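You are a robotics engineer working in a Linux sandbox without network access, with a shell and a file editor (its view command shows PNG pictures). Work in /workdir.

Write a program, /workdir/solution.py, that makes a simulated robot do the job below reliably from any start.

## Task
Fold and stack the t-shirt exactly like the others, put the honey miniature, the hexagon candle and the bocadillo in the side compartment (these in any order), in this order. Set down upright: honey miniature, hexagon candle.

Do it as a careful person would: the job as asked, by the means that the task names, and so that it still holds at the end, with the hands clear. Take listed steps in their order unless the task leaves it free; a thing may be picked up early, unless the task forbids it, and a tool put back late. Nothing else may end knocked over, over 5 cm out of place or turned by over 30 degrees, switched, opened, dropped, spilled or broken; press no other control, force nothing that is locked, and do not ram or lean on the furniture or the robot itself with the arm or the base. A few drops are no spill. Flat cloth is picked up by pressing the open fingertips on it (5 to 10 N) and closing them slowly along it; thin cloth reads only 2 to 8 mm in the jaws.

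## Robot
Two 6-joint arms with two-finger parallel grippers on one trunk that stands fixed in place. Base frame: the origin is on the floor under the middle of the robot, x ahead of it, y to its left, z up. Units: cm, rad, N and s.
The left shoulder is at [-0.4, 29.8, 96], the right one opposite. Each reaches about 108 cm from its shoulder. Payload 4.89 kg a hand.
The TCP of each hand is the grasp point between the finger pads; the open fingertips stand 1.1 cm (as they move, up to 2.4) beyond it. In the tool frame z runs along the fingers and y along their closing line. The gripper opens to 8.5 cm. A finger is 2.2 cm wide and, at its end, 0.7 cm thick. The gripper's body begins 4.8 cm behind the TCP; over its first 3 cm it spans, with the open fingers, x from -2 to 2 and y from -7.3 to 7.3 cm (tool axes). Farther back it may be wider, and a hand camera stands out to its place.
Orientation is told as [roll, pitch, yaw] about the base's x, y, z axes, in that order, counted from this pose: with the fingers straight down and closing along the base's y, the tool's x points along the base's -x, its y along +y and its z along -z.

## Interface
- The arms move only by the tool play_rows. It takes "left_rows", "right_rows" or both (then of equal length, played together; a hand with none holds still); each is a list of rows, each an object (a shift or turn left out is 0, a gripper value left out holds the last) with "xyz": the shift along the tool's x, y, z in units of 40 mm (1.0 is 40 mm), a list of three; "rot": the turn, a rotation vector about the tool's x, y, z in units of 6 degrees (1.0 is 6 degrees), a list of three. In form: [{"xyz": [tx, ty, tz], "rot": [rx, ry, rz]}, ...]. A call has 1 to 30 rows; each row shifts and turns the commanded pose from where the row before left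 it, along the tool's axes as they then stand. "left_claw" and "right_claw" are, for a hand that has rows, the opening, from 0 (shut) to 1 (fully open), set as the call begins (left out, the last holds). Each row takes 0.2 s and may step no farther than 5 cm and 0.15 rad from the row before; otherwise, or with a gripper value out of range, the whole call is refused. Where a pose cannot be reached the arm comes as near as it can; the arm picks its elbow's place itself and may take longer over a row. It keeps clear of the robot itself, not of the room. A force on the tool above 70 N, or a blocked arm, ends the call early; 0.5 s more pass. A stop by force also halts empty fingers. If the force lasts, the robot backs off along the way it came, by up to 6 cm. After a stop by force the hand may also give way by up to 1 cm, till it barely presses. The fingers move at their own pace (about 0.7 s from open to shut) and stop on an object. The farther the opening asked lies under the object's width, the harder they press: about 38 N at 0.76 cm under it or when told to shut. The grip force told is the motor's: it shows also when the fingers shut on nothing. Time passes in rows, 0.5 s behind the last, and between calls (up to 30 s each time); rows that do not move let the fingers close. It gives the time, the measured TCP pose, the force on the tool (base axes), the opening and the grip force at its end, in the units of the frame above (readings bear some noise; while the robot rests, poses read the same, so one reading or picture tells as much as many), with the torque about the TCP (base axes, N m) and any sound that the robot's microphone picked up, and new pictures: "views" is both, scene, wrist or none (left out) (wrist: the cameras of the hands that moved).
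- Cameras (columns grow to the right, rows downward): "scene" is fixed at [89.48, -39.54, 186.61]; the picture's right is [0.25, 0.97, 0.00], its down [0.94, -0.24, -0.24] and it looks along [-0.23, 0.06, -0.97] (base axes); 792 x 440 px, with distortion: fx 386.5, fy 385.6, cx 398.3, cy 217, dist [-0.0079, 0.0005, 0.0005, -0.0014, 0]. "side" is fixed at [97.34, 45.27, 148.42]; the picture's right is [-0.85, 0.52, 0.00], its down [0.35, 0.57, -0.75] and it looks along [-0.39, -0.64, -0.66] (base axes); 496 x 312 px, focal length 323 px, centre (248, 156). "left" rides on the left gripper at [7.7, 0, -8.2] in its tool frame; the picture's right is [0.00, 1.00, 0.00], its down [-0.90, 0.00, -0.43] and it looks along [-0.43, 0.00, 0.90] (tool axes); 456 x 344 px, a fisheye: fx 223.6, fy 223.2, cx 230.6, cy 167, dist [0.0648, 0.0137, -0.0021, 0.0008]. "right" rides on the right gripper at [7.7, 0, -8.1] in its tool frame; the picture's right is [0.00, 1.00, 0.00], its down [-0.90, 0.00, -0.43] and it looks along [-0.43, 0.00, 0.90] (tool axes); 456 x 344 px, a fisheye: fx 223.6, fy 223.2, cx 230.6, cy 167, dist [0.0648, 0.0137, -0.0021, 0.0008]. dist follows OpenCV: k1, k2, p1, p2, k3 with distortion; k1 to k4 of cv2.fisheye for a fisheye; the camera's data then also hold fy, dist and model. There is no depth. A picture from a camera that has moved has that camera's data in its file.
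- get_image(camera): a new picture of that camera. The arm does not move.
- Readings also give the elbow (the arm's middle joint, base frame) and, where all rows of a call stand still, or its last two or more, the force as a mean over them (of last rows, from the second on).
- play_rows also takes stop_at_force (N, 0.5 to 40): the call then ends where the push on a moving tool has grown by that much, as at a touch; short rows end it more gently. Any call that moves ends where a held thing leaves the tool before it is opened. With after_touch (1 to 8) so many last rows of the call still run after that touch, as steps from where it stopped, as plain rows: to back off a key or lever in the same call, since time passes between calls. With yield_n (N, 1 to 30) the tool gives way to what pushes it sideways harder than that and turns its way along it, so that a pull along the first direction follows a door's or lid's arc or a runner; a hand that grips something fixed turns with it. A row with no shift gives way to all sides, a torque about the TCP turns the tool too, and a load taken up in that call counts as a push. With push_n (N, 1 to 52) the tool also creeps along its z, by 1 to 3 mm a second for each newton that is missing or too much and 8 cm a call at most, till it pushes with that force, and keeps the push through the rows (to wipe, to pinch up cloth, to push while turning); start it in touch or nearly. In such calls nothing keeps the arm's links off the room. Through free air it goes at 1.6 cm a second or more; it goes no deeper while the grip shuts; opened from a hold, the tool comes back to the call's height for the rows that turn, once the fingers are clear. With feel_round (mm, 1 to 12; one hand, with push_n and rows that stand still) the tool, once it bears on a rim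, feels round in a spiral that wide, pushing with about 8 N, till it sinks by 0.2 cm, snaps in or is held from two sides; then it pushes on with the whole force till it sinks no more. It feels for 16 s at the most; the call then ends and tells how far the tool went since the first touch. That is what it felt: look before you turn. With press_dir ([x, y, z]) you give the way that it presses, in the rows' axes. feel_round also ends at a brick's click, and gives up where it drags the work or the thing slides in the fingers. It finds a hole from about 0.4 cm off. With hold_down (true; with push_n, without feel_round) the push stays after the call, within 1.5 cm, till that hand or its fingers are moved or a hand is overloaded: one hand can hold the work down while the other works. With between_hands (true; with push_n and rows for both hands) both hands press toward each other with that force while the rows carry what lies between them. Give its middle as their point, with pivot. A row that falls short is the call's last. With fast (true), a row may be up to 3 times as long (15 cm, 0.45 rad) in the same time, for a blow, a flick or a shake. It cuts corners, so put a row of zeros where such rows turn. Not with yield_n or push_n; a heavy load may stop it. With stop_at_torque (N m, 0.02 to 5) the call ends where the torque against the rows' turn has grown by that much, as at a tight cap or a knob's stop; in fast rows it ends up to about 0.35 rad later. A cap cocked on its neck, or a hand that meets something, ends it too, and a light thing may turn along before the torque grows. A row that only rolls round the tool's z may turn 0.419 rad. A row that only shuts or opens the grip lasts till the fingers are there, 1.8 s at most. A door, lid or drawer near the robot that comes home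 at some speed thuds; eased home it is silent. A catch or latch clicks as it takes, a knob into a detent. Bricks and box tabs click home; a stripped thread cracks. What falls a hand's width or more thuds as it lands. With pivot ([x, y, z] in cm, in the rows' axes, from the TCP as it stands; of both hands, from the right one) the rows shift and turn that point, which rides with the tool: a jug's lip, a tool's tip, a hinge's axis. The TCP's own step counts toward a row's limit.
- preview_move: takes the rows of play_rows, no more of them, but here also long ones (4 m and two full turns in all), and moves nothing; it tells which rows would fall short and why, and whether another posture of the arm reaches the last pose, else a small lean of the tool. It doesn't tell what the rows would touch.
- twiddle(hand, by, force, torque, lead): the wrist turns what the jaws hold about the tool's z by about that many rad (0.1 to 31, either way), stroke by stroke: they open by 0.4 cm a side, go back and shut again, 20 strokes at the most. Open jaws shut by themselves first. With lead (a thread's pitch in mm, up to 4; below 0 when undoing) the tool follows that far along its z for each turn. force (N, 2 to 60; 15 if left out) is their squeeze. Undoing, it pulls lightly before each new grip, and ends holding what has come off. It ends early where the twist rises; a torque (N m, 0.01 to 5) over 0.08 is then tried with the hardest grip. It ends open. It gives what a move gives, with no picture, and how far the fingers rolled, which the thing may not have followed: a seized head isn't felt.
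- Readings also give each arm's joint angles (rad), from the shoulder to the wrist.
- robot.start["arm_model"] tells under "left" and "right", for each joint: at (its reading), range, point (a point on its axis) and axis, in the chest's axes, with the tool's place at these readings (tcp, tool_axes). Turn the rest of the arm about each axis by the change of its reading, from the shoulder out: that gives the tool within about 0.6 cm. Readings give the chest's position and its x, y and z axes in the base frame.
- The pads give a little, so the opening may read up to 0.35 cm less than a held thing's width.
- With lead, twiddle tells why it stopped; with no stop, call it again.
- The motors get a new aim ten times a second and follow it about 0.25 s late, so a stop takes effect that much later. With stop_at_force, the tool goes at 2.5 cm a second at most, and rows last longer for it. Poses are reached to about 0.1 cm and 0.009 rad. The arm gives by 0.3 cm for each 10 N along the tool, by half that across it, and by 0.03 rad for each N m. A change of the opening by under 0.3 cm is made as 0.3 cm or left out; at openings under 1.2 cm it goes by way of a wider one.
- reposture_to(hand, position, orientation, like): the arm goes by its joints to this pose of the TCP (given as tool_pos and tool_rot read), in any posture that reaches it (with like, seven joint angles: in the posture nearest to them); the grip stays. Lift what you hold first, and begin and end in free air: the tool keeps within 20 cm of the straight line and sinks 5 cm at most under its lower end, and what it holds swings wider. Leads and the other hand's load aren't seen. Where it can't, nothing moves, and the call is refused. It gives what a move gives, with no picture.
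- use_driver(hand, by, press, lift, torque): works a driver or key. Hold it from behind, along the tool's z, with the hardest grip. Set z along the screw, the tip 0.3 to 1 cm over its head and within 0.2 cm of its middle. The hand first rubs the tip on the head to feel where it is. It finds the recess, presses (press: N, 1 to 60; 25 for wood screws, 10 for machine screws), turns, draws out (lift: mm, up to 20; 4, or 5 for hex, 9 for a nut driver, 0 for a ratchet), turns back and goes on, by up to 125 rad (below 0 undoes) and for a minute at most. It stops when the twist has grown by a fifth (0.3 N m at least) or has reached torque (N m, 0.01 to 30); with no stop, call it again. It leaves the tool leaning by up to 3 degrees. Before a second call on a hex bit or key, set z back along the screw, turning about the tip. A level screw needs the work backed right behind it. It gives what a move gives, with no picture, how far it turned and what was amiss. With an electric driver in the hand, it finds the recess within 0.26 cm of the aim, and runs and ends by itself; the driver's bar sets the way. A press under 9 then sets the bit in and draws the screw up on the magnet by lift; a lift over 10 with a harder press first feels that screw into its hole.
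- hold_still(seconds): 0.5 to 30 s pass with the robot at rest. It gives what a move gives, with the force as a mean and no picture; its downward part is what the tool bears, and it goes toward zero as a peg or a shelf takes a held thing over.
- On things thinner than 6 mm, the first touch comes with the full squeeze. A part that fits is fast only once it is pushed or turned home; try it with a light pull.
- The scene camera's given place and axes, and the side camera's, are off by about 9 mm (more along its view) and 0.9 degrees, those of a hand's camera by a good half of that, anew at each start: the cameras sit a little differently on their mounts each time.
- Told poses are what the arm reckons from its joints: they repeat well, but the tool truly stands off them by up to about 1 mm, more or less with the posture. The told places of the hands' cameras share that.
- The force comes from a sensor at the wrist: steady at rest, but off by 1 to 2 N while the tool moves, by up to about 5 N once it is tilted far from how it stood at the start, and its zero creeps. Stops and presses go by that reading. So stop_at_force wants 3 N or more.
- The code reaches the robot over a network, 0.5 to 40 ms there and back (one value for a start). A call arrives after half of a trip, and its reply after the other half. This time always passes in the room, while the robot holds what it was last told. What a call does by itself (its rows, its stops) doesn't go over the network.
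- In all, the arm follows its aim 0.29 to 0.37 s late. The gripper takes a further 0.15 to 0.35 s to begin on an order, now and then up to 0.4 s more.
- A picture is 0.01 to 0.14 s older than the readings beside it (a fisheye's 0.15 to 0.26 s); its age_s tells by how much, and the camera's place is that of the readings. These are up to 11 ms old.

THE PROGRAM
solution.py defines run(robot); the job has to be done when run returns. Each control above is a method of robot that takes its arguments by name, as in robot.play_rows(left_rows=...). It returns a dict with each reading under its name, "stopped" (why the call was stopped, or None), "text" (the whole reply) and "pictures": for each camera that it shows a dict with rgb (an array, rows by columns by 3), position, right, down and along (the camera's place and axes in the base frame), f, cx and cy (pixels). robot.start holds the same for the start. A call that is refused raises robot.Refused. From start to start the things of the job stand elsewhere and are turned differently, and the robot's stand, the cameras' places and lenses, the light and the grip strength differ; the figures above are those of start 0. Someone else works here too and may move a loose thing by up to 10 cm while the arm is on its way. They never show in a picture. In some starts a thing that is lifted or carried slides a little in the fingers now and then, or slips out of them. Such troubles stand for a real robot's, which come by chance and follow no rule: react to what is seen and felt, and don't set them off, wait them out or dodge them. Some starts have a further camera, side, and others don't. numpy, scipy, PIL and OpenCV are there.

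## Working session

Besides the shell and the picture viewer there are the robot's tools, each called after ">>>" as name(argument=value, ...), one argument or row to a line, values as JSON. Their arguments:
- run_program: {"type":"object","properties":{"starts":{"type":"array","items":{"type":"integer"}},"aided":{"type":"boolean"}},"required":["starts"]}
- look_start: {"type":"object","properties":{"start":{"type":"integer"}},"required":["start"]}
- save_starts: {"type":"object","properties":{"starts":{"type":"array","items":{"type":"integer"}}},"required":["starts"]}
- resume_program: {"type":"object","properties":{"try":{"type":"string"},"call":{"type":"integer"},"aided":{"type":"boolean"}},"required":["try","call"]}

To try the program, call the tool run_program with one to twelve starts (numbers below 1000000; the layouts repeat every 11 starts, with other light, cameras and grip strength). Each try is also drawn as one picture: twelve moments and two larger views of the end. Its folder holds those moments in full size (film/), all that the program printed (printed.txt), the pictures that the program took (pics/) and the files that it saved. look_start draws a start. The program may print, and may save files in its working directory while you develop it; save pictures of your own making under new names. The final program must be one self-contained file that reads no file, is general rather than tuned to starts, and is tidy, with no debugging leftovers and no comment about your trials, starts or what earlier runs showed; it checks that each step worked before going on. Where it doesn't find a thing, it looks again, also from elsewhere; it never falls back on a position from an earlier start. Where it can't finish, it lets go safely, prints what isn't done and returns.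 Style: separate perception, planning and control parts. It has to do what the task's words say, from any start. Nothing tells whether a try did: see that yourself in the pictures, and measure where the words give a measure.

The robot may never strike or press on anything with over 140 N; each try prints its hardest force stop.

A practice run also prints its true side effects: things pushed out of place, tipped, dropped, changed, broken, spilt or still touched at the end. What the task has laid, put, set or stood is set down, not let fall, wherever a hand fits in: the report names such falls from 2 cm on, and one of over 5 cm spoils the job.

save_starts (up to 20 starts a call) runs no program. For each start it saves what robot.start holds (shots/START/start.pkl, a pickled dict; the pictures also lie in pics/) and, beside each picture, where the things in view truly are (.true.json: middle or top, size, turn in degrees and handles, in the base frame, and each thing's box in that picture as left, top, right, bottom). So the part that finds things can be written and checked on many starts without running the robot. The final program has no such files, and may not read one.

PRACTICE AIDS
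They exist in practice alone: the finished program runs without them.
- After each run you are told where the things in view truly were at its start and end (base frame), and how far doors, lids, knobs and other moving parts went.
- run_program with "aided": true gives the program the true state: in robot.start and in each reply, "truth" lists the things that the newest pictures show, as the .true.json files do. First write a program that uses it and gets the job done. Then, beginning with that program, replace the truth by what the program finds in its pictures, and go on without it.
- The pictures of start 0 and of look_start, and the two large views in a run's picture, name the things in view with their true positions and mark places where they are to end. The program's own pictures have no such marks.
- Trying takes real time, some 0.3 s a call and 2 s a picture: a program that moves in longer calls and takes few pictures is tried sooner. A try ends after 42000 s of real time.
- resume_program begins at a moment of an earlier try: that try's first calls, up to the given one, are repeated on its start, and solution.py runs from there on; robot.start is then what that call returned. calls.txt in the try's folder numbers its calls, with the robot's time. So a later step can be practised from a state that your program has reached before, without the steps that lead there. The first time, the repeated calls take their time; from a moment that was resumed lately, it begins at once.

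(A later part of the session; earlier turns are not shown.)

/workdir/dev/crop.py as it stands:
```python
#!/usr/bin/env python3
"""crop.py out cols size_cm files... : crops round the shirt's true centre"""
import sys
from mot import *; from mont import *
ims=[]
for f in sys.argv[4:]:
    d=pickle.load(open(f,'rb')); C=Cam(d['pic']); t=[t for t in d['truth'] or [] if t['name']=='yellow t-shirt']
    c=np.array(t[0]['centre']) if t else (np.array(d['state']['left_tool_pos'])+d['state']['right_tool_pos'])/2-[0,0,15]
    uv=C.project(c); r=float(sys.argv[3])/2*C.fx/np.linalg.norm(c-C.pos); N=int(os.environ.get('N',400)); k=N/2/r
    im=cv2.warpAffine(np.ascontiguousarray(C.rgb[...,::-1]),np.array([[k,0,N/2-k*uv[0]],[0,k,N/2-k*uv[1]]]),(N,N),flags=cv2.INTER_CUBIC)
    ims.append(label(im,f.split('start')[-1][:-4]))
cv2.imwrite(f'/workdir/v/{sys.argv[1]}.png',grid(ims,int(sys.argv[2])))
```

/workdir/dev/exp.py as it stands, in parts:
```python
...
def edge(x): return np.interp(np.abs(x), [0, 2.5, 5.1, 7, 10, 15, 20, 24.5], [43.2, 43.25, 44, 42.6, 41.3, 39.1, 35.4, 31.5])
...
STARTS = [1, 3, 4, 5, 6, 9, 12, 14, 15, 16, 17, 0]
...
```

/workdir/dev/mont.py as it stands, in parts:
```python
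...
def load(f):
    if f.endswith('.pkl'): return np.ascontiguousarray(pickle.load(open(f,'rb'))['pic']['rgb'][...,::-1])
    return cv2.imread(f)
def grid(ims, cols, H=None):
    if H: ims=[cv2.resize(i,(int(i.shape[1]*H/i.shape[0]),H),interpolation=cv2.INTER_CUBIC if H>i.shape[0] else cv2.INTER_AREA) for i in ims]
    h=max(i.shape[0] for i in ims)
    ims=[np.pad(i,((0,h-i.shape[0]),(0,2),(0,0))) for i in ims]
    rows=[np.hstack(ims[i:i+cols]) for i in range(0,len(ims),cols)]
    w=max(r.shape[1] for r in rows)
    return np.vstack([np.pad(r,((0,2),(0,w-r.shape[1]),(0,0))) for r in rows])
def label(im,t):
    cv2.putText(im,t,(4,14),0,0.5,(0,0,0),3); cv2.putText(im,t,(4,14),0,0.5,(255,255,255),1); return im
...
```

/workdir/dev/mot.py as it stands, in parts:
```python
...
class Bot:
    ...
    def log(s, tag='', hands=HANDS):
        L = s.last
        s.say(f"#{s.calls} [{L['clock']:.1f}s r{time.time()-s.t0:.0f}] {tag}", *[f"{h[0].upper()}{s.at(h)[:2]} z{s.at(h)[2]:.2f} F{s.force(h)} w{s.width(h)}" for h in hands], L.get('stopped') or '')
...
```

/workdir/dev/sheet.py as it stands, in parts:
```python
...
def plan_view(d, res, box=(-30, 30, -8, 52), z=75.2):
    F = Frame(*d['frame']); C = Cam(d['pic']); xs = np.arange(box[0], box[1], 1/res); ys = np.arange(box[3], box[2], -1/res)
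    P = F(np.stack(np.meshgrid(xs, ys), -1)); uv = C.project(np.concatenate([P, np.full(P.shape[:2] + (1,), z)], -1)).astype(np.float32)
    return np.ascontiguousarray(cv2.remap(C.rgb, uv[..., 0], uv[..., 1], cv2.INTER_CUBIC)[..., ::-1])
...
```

View /workdir/v/a.png

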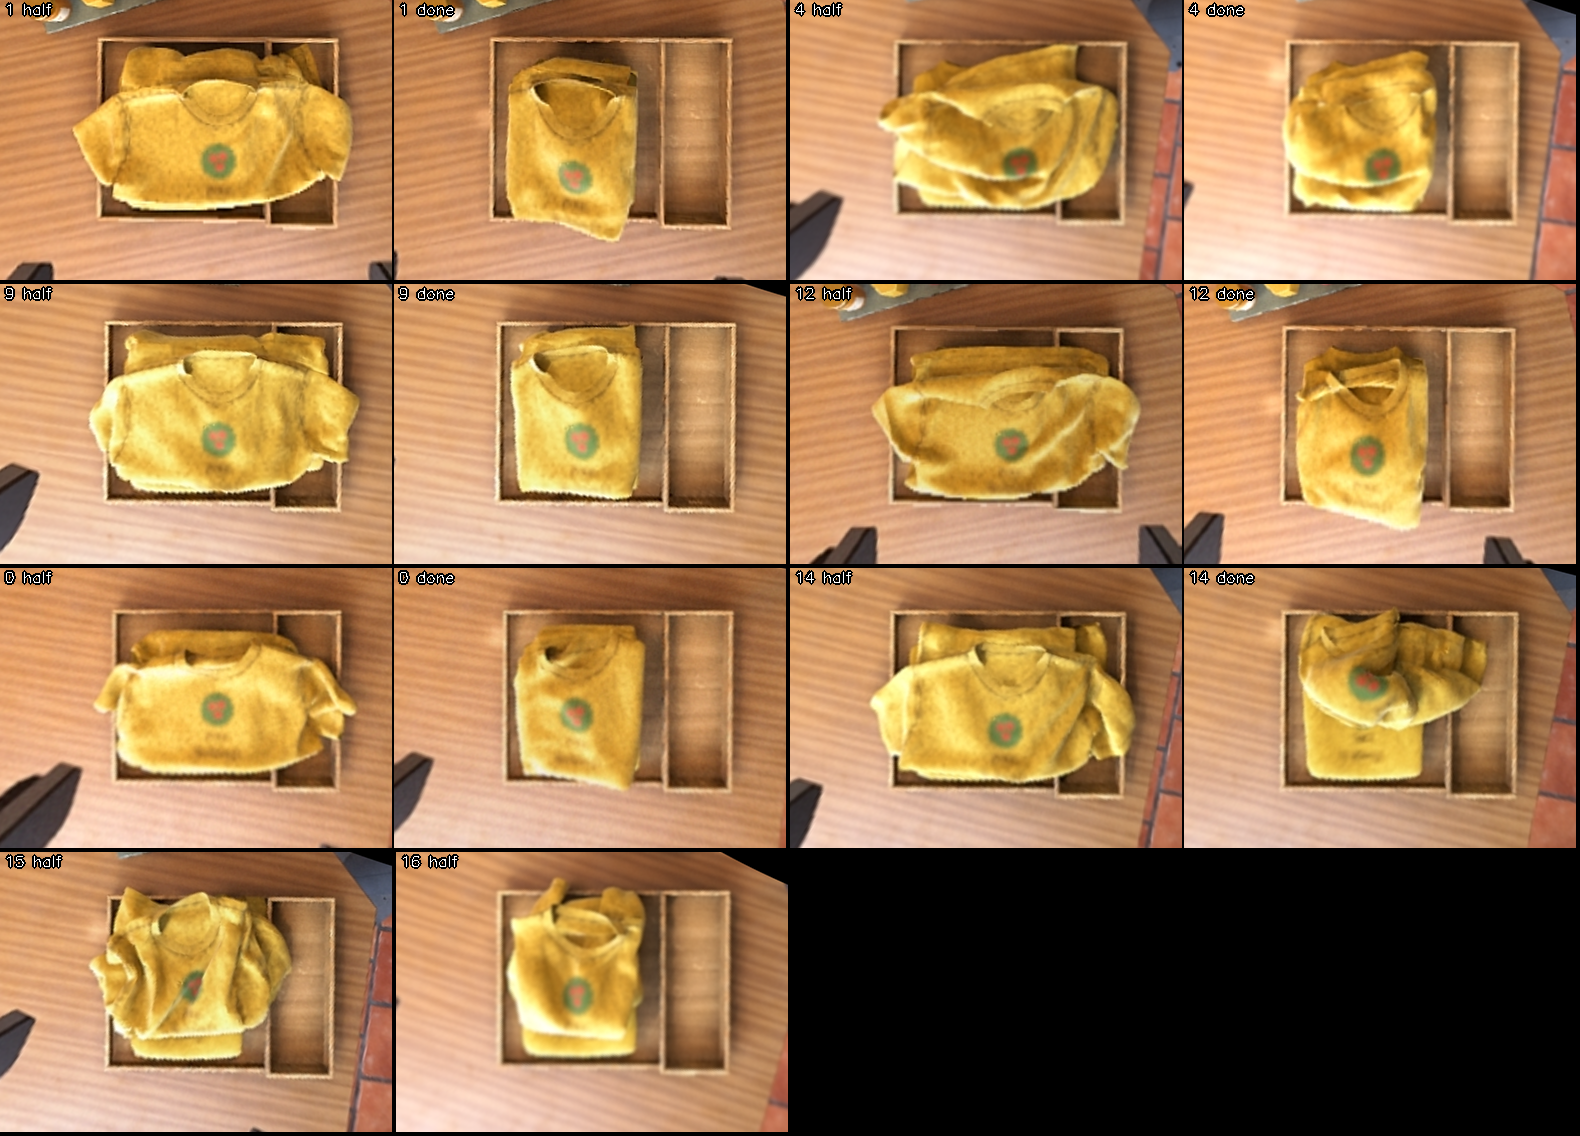

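View /workdir/v/b.png

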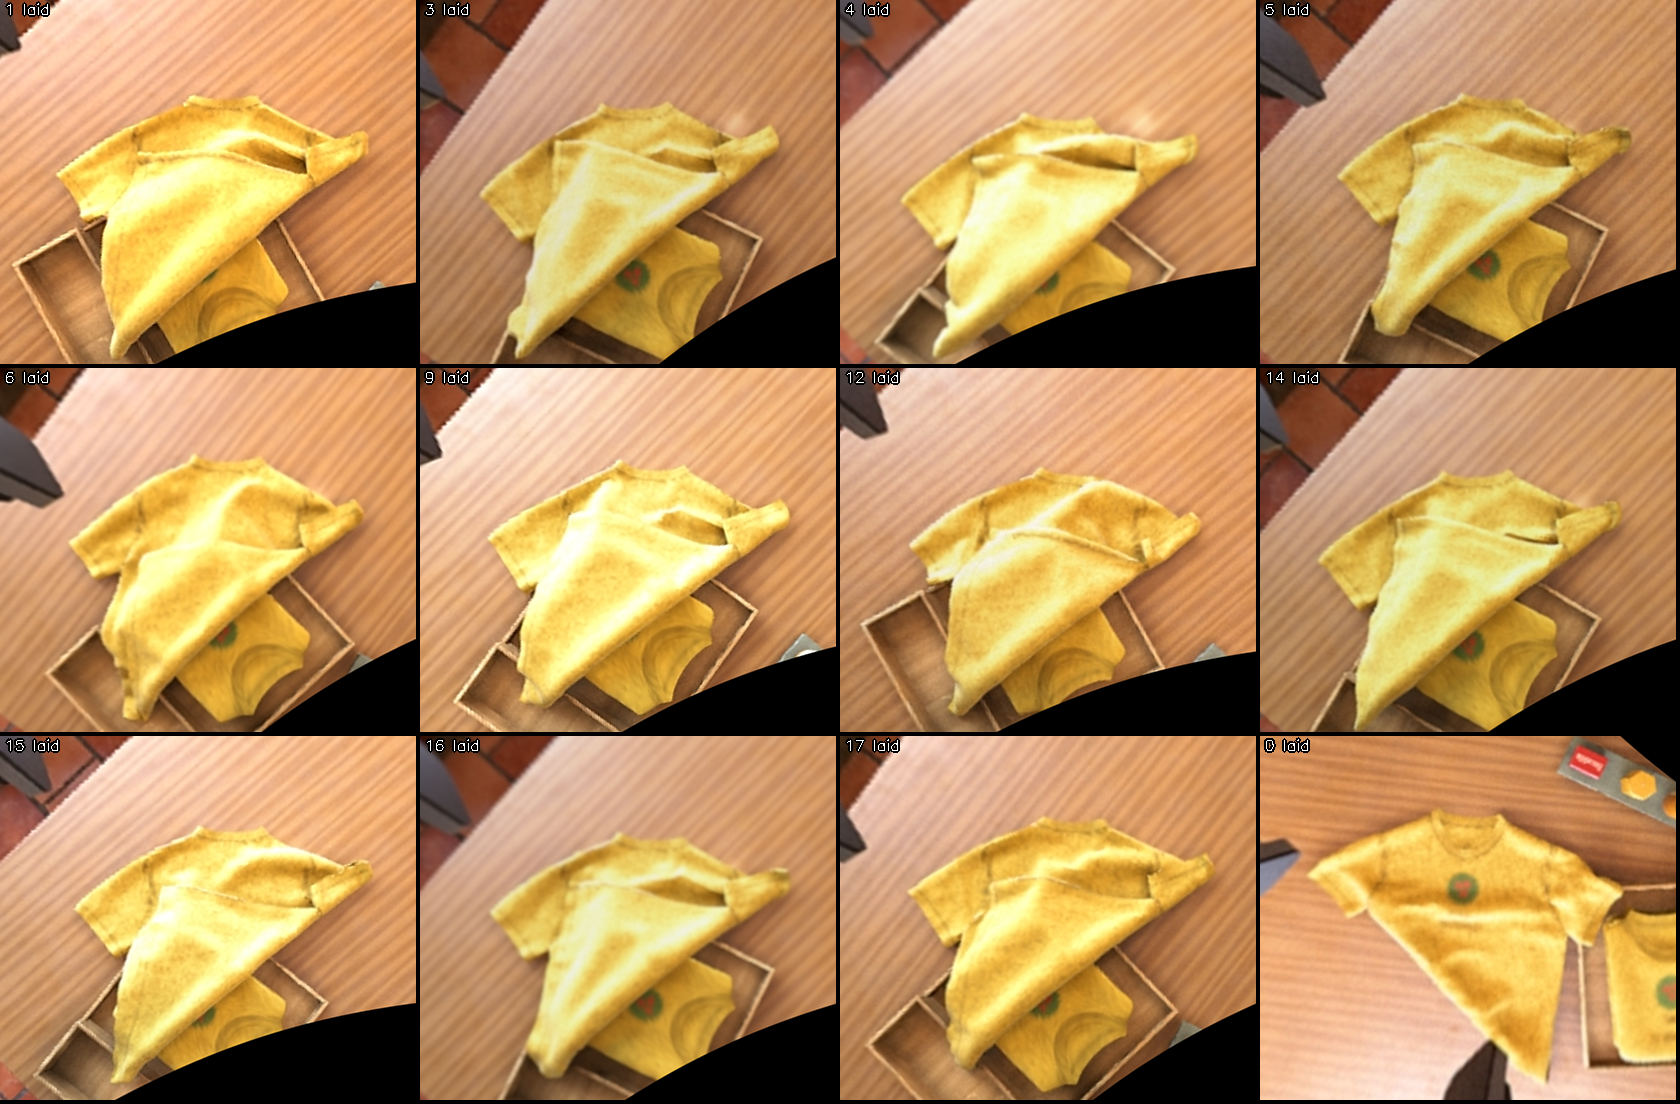

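```bash
cd /workdir/dev; ls ../runs/010_start9 ../runs/010_start0 ../runs/010_start12 | tr '\n' ' '; N=330 python crop.py a 6 55 $(for s in 1 9 0 12; do ls ../runs/010_start$s/*_side.pkl 2>/dev/null| grep -E '[0-9](diag|sh|u|a|z|done)_'; done)
cat > t17.py <<'E'
from exp import *; from mont import *; from sheet import plan_view; import glob
ims=[]
for s,v in zip(STARTS,V):
    d=pickle.load(open(glob.glob(f'../runs/010_start{s}/*laid_right.pkl')[0],'rb')); d['frame']=pickle.load(open(f'../runs/010_start{s}/fit.pk','rb')); res=9; box=(-28,28,28,48)
    im=plan_view(d,res,box,74.8); g=lambda x,y:(int((x-box[0])*res),int((box[3]-y)*res)); xs=v['xs']; ye=float(edge(xs)); w=v['ws']
    for sg in (1,-1):
        for y0,y1 in ((ye-2.4-.7,ye-2.4),(ye-2.4+w,ye-2.4+w+.7)): cv2.rectangle(im,g(sg*xs-1.1,y0),g(sg*xs+1.1,y1),(255,0,0),1)
    l=[l for l in open(f'../runs/010_start{s}/log.txt') if 'shut' in l][1].split()
    ims.append(label(im,f'{s} '+' '.join(x for x in l if x[0] in 'wz')))
cv2.imwrite('../v/b.png',grid(ims,3))
E
python t17.py
```

```text
../runs/010_start0: 00pile_right.pkl 01heap_right.pkl 02hang_left.pkl 03hang_left.pkl 04diag_scene.pkl 05diag_side.pkl 06laid_right.pkl 07sh_scene.pkl 08sh_side.pkl 09sh_left.pkl 10sh_right.pkl 11u_scene.pkl 12u_side.pkl 13u_left.pkl 14half_right.pkl 15a_scene.pkl 16a_side.pkl 17z_scene.pkl 18z_side.pkl 19done_right.pkl 20done_scene.pkl 21done_side.pkl 22gifts_right.pkl 23end_right.pkl calls.txt film film.png fit.pk log.txt pics printed.txt solution.py  ../runs/010_start12: 00pile_right.pkl 01heap_right.pkl 02hang_left.pkl 03hang_left.pkl 04hang_left.pkl 05hang_left.pkl 06diag_scene.pkl 07diag_side.pkl 08laid_right.pkl 09sh_scene.pkl 10sh_side.pkl 11sh_left.pkl 12sh_right.pkl 13u_scene.pkl 14u_side.pkl 15u_left.pkl 16half_right.pkl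 17a_scene.pkl 18a_side.pkl 19z_scene.pkl 20z_side.pkl 21done_right.pkl 22done_scene.pkl 23done_side.pkl 24gifts_right.pkl 25end_right.pkl calls.txt film film.png fit.pk log.txt pics printed.txt solution.py  ../runs/010_start9: 00pile_right.pkl 01heap_right.pkl 02hang_left.pkl 03hang_left.pkl 04diag_scene.pkl 05diag_side.pkl 06laid_right.pkl 07sh_scene.pkl 08sh_side.pkl 09sh_left.pkl 10sh_right.pkl 11u_scene.pkl 12u_side.pkl 13u_left.pkl 14half_right.pkl 15a_scene.pkl 16a_side.pkl 17z_scene.pkl 18z_side.pkl 19done_right.pkl 20done_scene.pkl 21done_side.pkl 22gifts_right.pkl 23end_right.pkl calls.txt film film.png fit.pk log.txt pics printed.txt solution.py 
```

View /workdir/v/a.png

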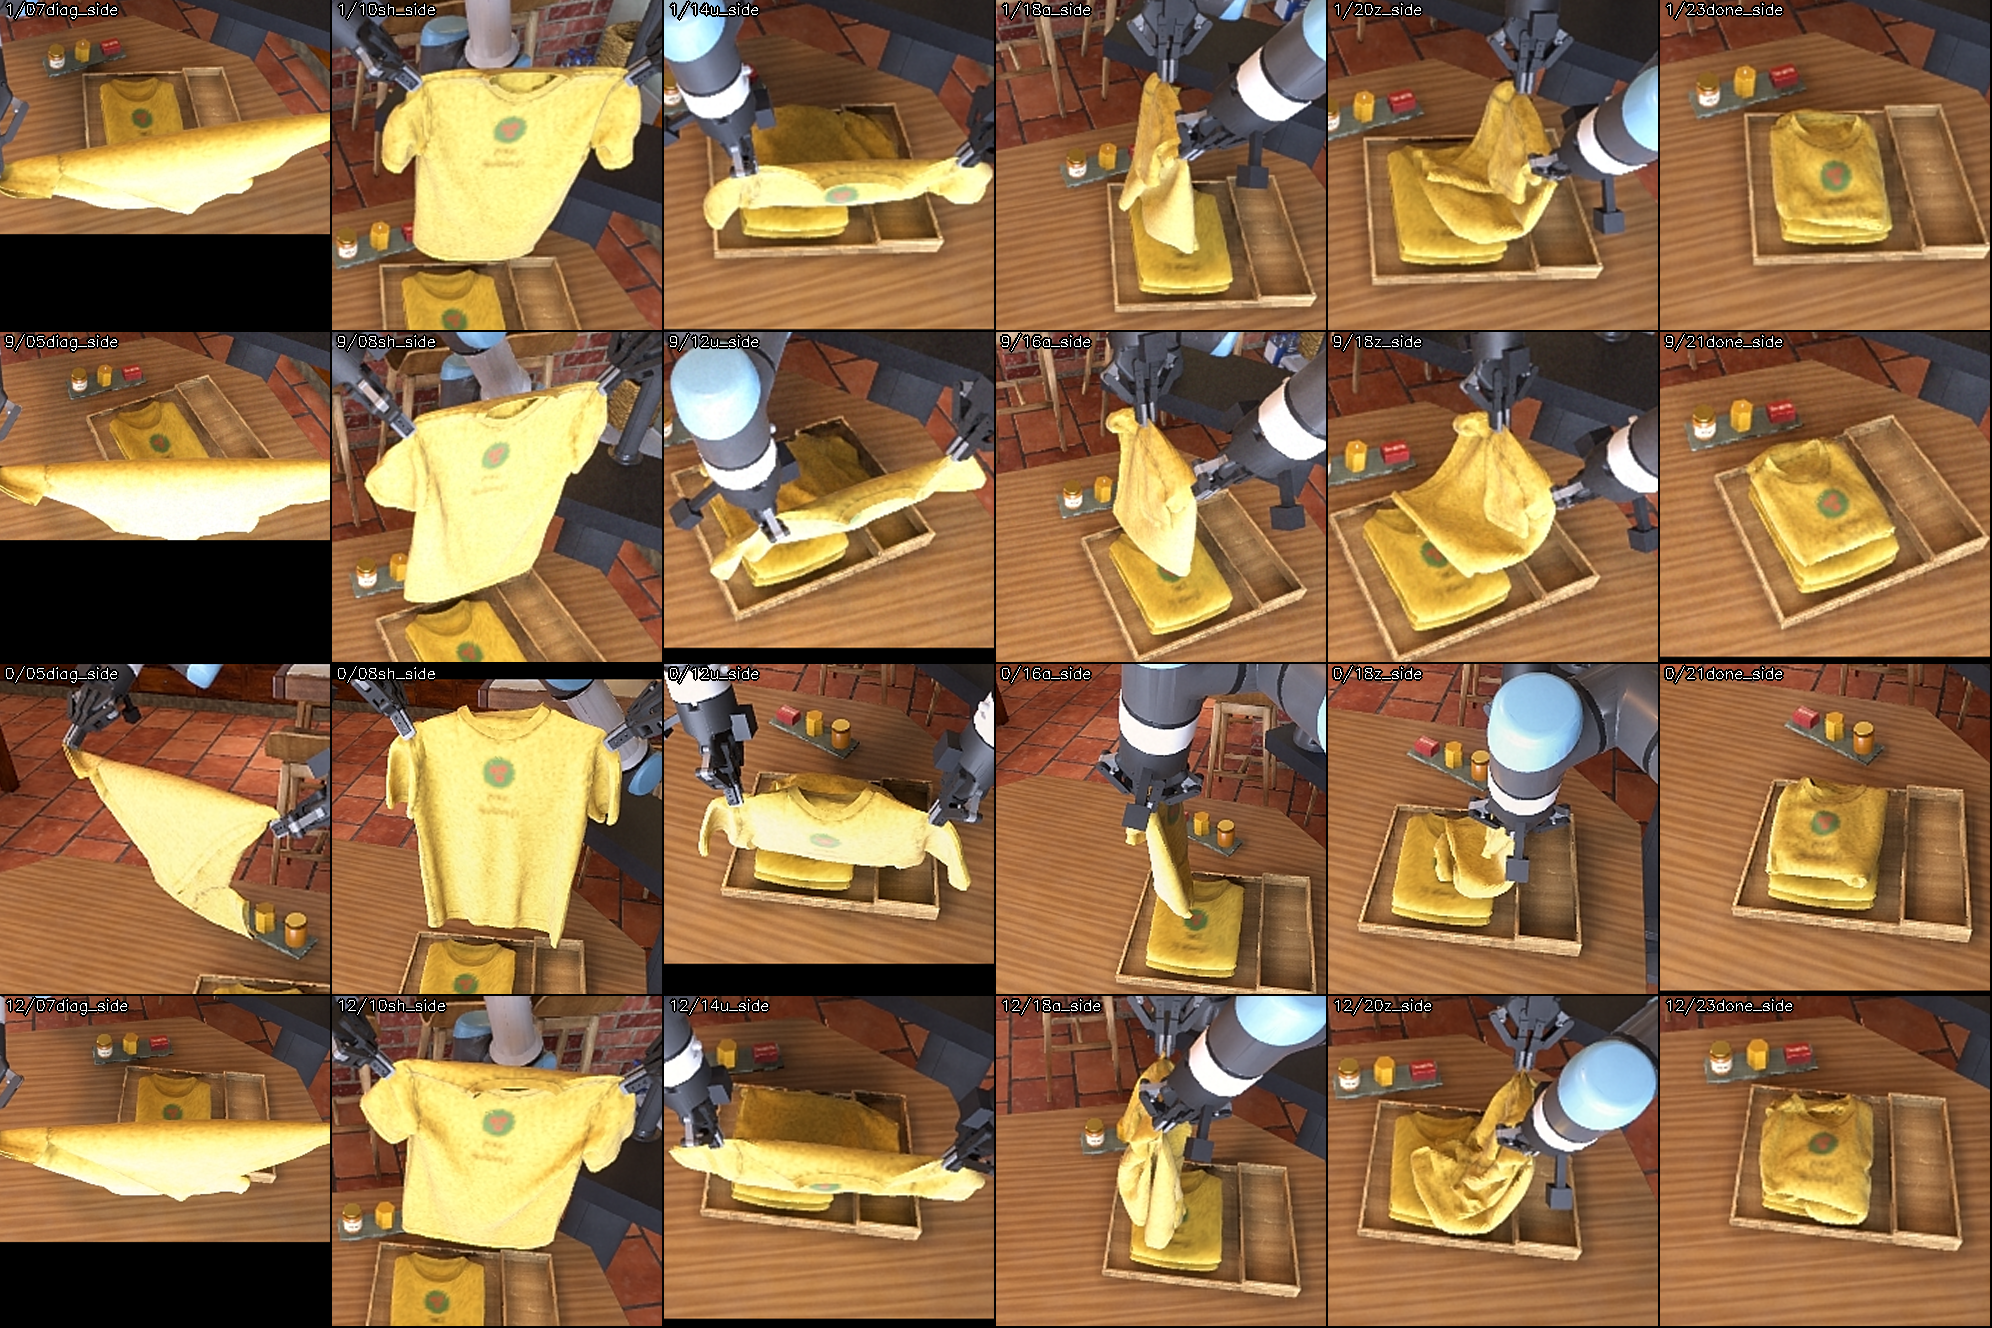

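View /workdir/v/b.png

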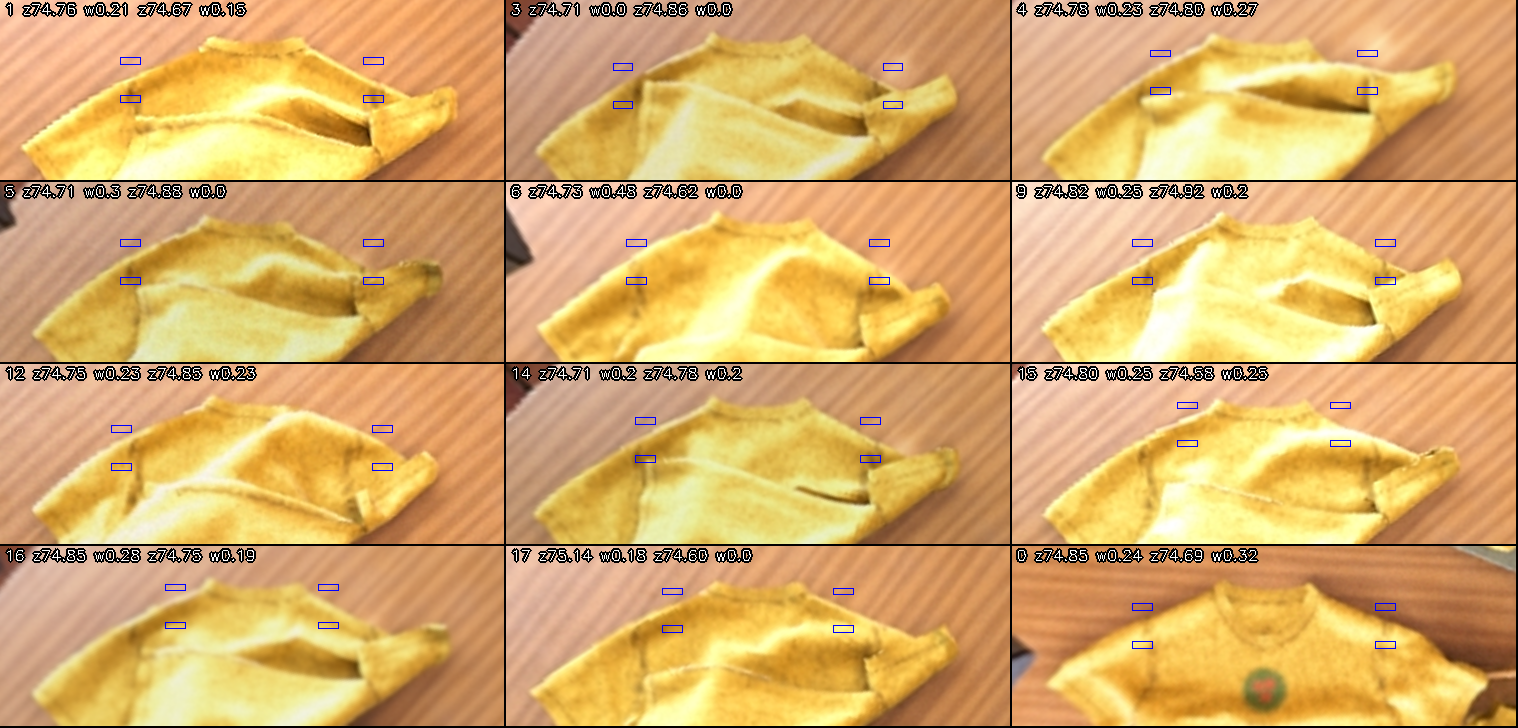

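```bash
cd /workdir/dev
python site2.py; for s in 9 0 12 14 4; do echo == $s; grep -E -A1 "== (sh|u|half|a|done)|shut" ../runs/010_start$s/log.txt | grep -E "==|array|shut" | cut -c1-170 | tail -9; done
```

```text
== 9
#33 [50.6s r1186]   shut L[87.  -3.2] z74.82 F[-2.8 -0.4  8.4] w0.25 R[ 84.3 -30.2] z74.92 F[-3.  -0.1 10.8] w0.2 
  == sh [-7.5 12.3  5.3] [20.5 12.6  5.5] [26.8 11.7 35. ] [-13.9  14.   33.9] [ 5.1  7.5 45.9] top 46.0
  == u [-8.  11.6 -2.5] [19.7 10.6 -3.9] [ 27.3 -13.7  10.9] [-15.7  -9.7   8.4] [  5.1 -14.6  18.3] top 19.1
  == half [-8.  11.6 -2.5] [19.7 10.6 -3.9] [24.7  1.2 -3.7] [-15.7  -1.1  -4.1] [ 5.  10.   1.9] top 3.7
[array([24.2, -6.5]), array([20.6, 11.3]), array([-7.4, 12.7]), array([-12.4,  -7.6])]
#57 [82.3s r2162]   shut L[74.9 -8.7] z79.16 F[ 0.1 -0.8  7.8] w0.28 R[ 66.1 -19.8] z79.83 F[ 0.8 -0.8 11.4] w0.67 
  == a [-8.9 12.5 28.6] [-6.  11.6  5.3] [-1.3  3.1  1.7] [-7.6  0.4 20.2] [-2.3  9.3 26.9] top 34.8
  == done [-5.1 12.2 -0.9] [-3.5 11.8  0.1] [-0.3  3.4  0.1] [3.8 0.9 1.8] [-0.6 10.7  2.4] top 4.8
[array([ 7.4, -8.8]), array([ 7.7, 13.5]), array([-8. , 11.2]), array([-7.5, -9.2])]
== 0
#32 [53.1s r1178]   shut L[ 72.2 -27.7] z74.85 F[1.1 0.9 6.3] w0.24 R[ 91.3 -46.8] z74.69 F[-0.4  1.   6. ] w0.32 
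  == sh [-6.8  7.2  6.2] [16.5  5.3  5.9] [22.6  6.5 33.4] [-13.3   7.5  33.5] [ 4.8 12.1 46.5] top 48.0
  == u [-7.4  6.4  0.5] [16.5  5.5 -3.8] [ 25.3 -15.4   9.9] [-14.6 -14.1   9.6] [ 4.8 -8.1 17.2] top 19.3
  == half [-7.4  6.8  0.7] [16.6  5.7 -3.8] [24.7 -0.9  0.5] [-14.9  -1.   -1.7] [4.3 8.7 2. ] top 4.4
[array([22.4, -5.5]), array([20.5,  5.5]), array([-7.8,  9.2]), array([-11.2,  -8.1])]
#52 [77.4s r1902]   shut L[80.3  1.6] z79.72 F[-2.1  2.2  6.3] w0.19 R[71.6 -9.6] z79.99 F[-2.5  0.5  8.1] w0.59 
  == a [-6.4  8.7 27.4] [-6.7  7.8  7.1] [-1.1  1.6  1.8] [-8.7  2.4 19.7] [-3.3  9.1 26. ] top 34.7
  == done [-4.   9.5  0.2] [-0.5  8.   0.2] [-0.1  1.6  0.1] [4.  2.7 1.5] [-0.4  9.6  1.4] top 4.3
[array([  7. , -10.5]), array([ 7.6, 11.6]), array([-6.4, 11.1]), array([-8.2, -9.5])]
== 12
#39 [62.6s r1432]   shut L[83.1 -2.9] z74.75 F[-1.4  0.3  7.7] w0.23 R[ 82.8 -31.7] z74.85 F[-2.   0.   8.4] w0.23 
  == sh [-8.  11.3  7.5] [20.8 12.3  6.5] [26.3 11.  34.2] [-15.4  11.1  36.3] [ 6.6  5.1 43.8] top 45.2
  == u [-8.8  9.   0.9] [21.7  7.4 -3.9] [ 28.8 -11.3  11.2] [-17.2 -11.5  13. ] [  6.7 -17.   15.9] top 19.1
  == half [-8.8  9.1  0.8] [21.7  7.7 -3.9] [25.7  0.1 -4.5] [-15.    1.8  -2.7] [7.2 4.6 1.1] top 3.2
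[array([21.1,  8.7]), array([-8.3,  9.9]), array([-9.7, -9. ]), array([23.7, -7.5])]
#60 [87.1s r2049]   shut L[ 72.6 -13.1] z79.87 F[0.6 1.1 2.9] w0.44 R[ 60.6 -20.3] z80.00 F[-0.6  1.5  6.9] w0.36 
  == a [-9.7 -2.  16.2] [-3.2 -0.5  1.7] [1.1 0.1 0.9] [-11.    0.3  23.2] [-0.4  5.2 25.3] top 34.8
  == done [ 2.4 -2.   2.8] [-3.2 -0.7  0.2] [1.2 0.4 0.1] [1.4 0.6 2.2] [0.2 8.4 1.4] top 5.5
[array([8.9, 8.3]), array([-8.1,  7.8]), array([ -8.3, -10.1]), array([  7.4, -13.5])]
== 14
#30 [48.1s r1140]   shut L[83.9  3.8] z74.71 F[-1.9  0.5  8.8] w0.2 R[ 83.3 -21.2] z74.78 F[-2.3 -0.4  6.9] w0.2 
  == sh [-5.4 11.1  4.1] [14.  14.   5.4] [19.1  3.9 32.4] [-10.2   5.9  32.4] [ 5.9  8.8 47. ] top 48.1
  == u [-5.1 12.1 -0.4] [18.8 12.  -2.9] [ 21.2 -16.    6.6] [ -9.7 -16.1   7.6] [  5.8 -14.4  17.8] top 19.3
  == half [-5.  12.1 -0.5] [19.  11.9 -2.9] [24.8 -2.9 -2.7] [-15.9   0.2  -4.1] [6.  9.4 1.5] top 3.4
[array([23.1, -6.7]), array([18.9, 12.2]), array([-6.3, 12.5]), array([-12.7,  -7.8])]
#51 [78.2s r2026]   shut L[68.9 -2.3] z79.49 F[0.3 0.4 5.6] w0.0 R[ 61.1 -14.1] z79.96 F[0.5 0.2 5. ] w0.37 
  == a [-5.4 11.6 -0.8] [19.1 11.9 -2.9] [24.9 -2.9 -2.7] [-12.7   4.9  -1.8] [5.6 9.7 2.3] top 7.7
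  == done [-6.  11.4 -2.1] [18.5  9.  -3. ] [ 7.4 10.8  2.4] [1.4 7.7 2.2] [ 0.  12.5  2.3] top 9.2
[array([18.5,  9. ]), array([-7.6, 13.4]), array([-7.7,  4.1]), array([17.9,  1.6])]
== 4
#29 [52.9s r1386]   shut L[79.3 -6.2] z74.78 F[-1.6 -0.6  9.3] w0.23 R[ 79.6 -29.1] z74.80 F[-1.2  0.2  7.5] w0.27 
  == sh [-10.5   5.6  15.2] [14.4 15.4  6.4] [21.6 13.7 30.7] [-13.2   8.6  38.2] [ 7.7  6.8 45.2] top 46.5
  == u [-6.3 -1.4  0.2] [14.6 13.5 -0.6] [23.4 -5.6  7.5] [-14.2 -13.6  15. ] [  7.7 -14.4  17.1] top 19.7
  == half [-6.3 -1.4  0.2] [14.6 13.4 -0.7] [21.   2.2 -3.2] [-13.9   3.7  -1.2] [7.7 4.2 1. ] top 4.0
[array([20.4, -5.9]), array([15.6, 13.4]), array([-13.8,   4.4]), array([-11.5,  -5.9])]
#51 [79.0s r2181]   shut L[ 66.6 -11.4] z79.23 F[4.1 1.6 5.8] w0.19 R[ 58.  -22.7] z79.76 F[-1.9 -0.6  6.5] w0.57 
  == a [-5.1  5.2 24.4] [-7.9 12.3 13.7] [1.9 0.5 0.8] [-11.5   1.8  25.7] [-0.7  5.  23.4] top 34.8
  == done [-0.5  5.5  1.1] [ 6.6 12.  -0.9] [1.9 0.7 0.1] [-5.9  1.9  0.2] [3.  6.4 2.6] top 5.4
[array([ 7.7, -9.4]), array([ 9.3, 11.5]), array([-8.8,  7.7]), array([-9.8, -6.8])]
```

View /workdir/v/a.png

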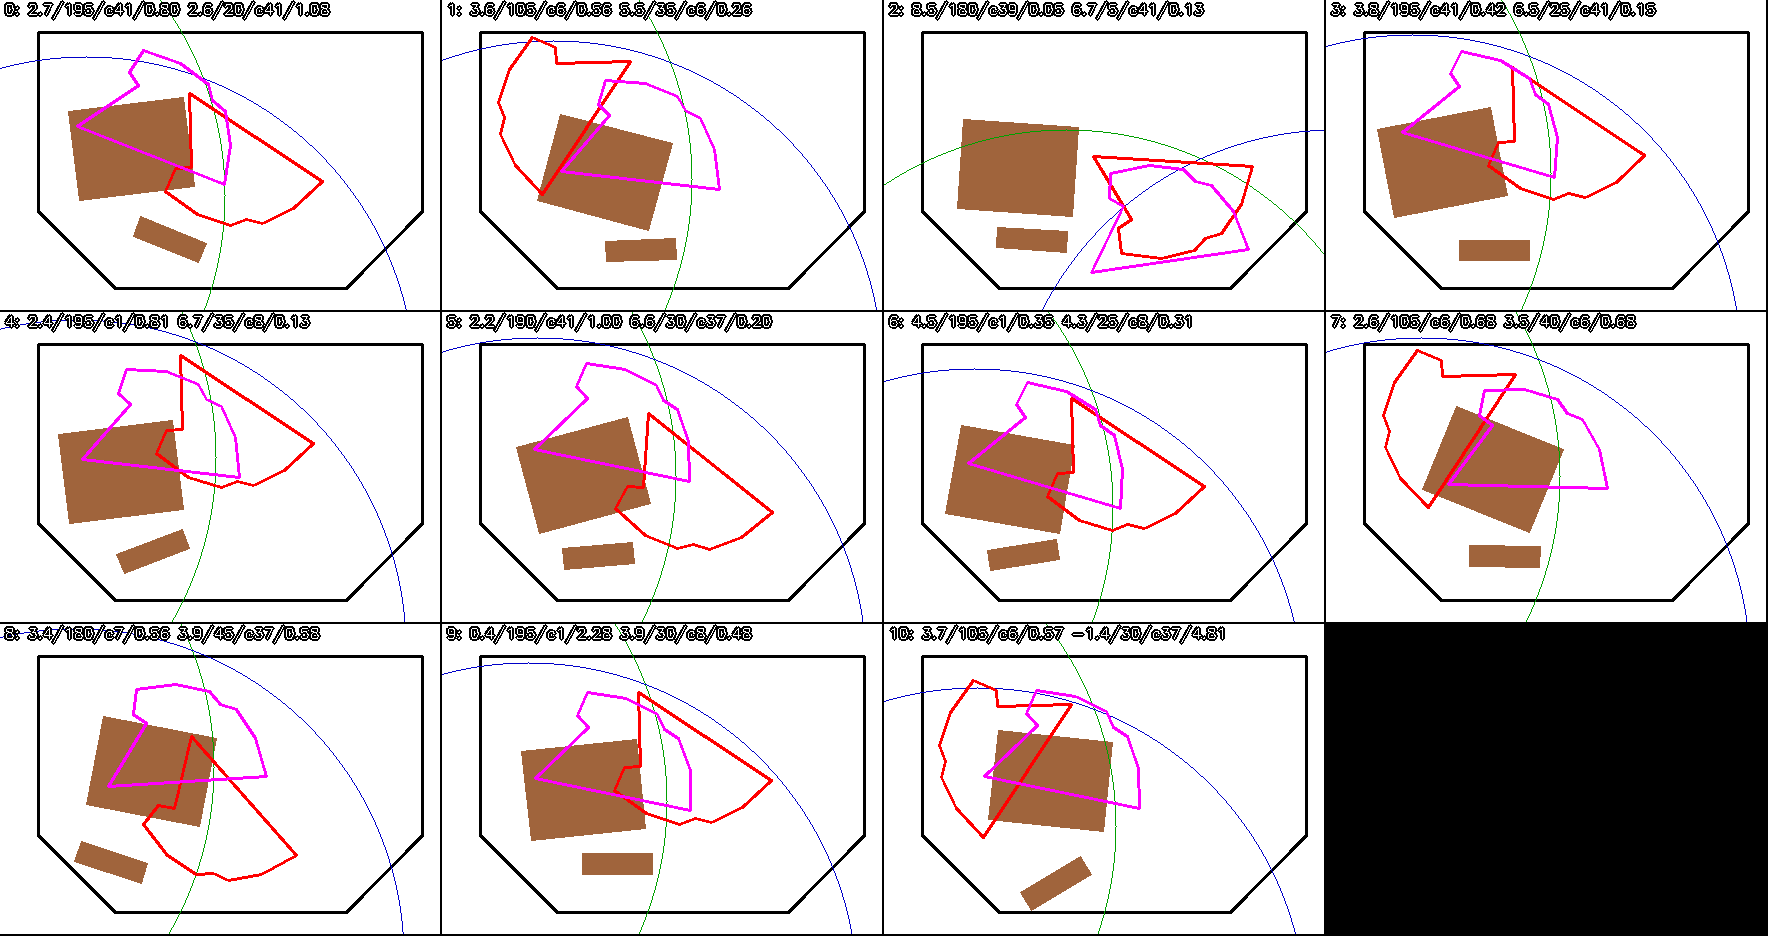

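```bash
cd /workdir/dev; cat > raw.py <<'E'
#!/usr/bin/env python3
"""raw.py out cols scale files..."""
import sys
from mot import *; from mont import *
k=float(sys.argv[3]); ims=[label(cv2.resize(np.ascontiguousarray(pickle.load(open(f,'rb'))['pic']['rgb'][...,::-1]),None,fx=k,fy=k,interpolation=cv2.INTER_CUBIC if k>1 else cv2.INTER_AREA),f.split('start')[-1][:-4]) for f in sys.argv[4:]]
cv2.imwrite(f'/workdir/v/{sys.argv[1]}.png',grid(ims,int(sys.argv[2])))
E
python raw.py a 3 1.2 $(for s in 0 9; do ls ../runs/010_start$s/*{sh_left,sh_right,u_left}.pkl; done)
```

```text
(no output)
```

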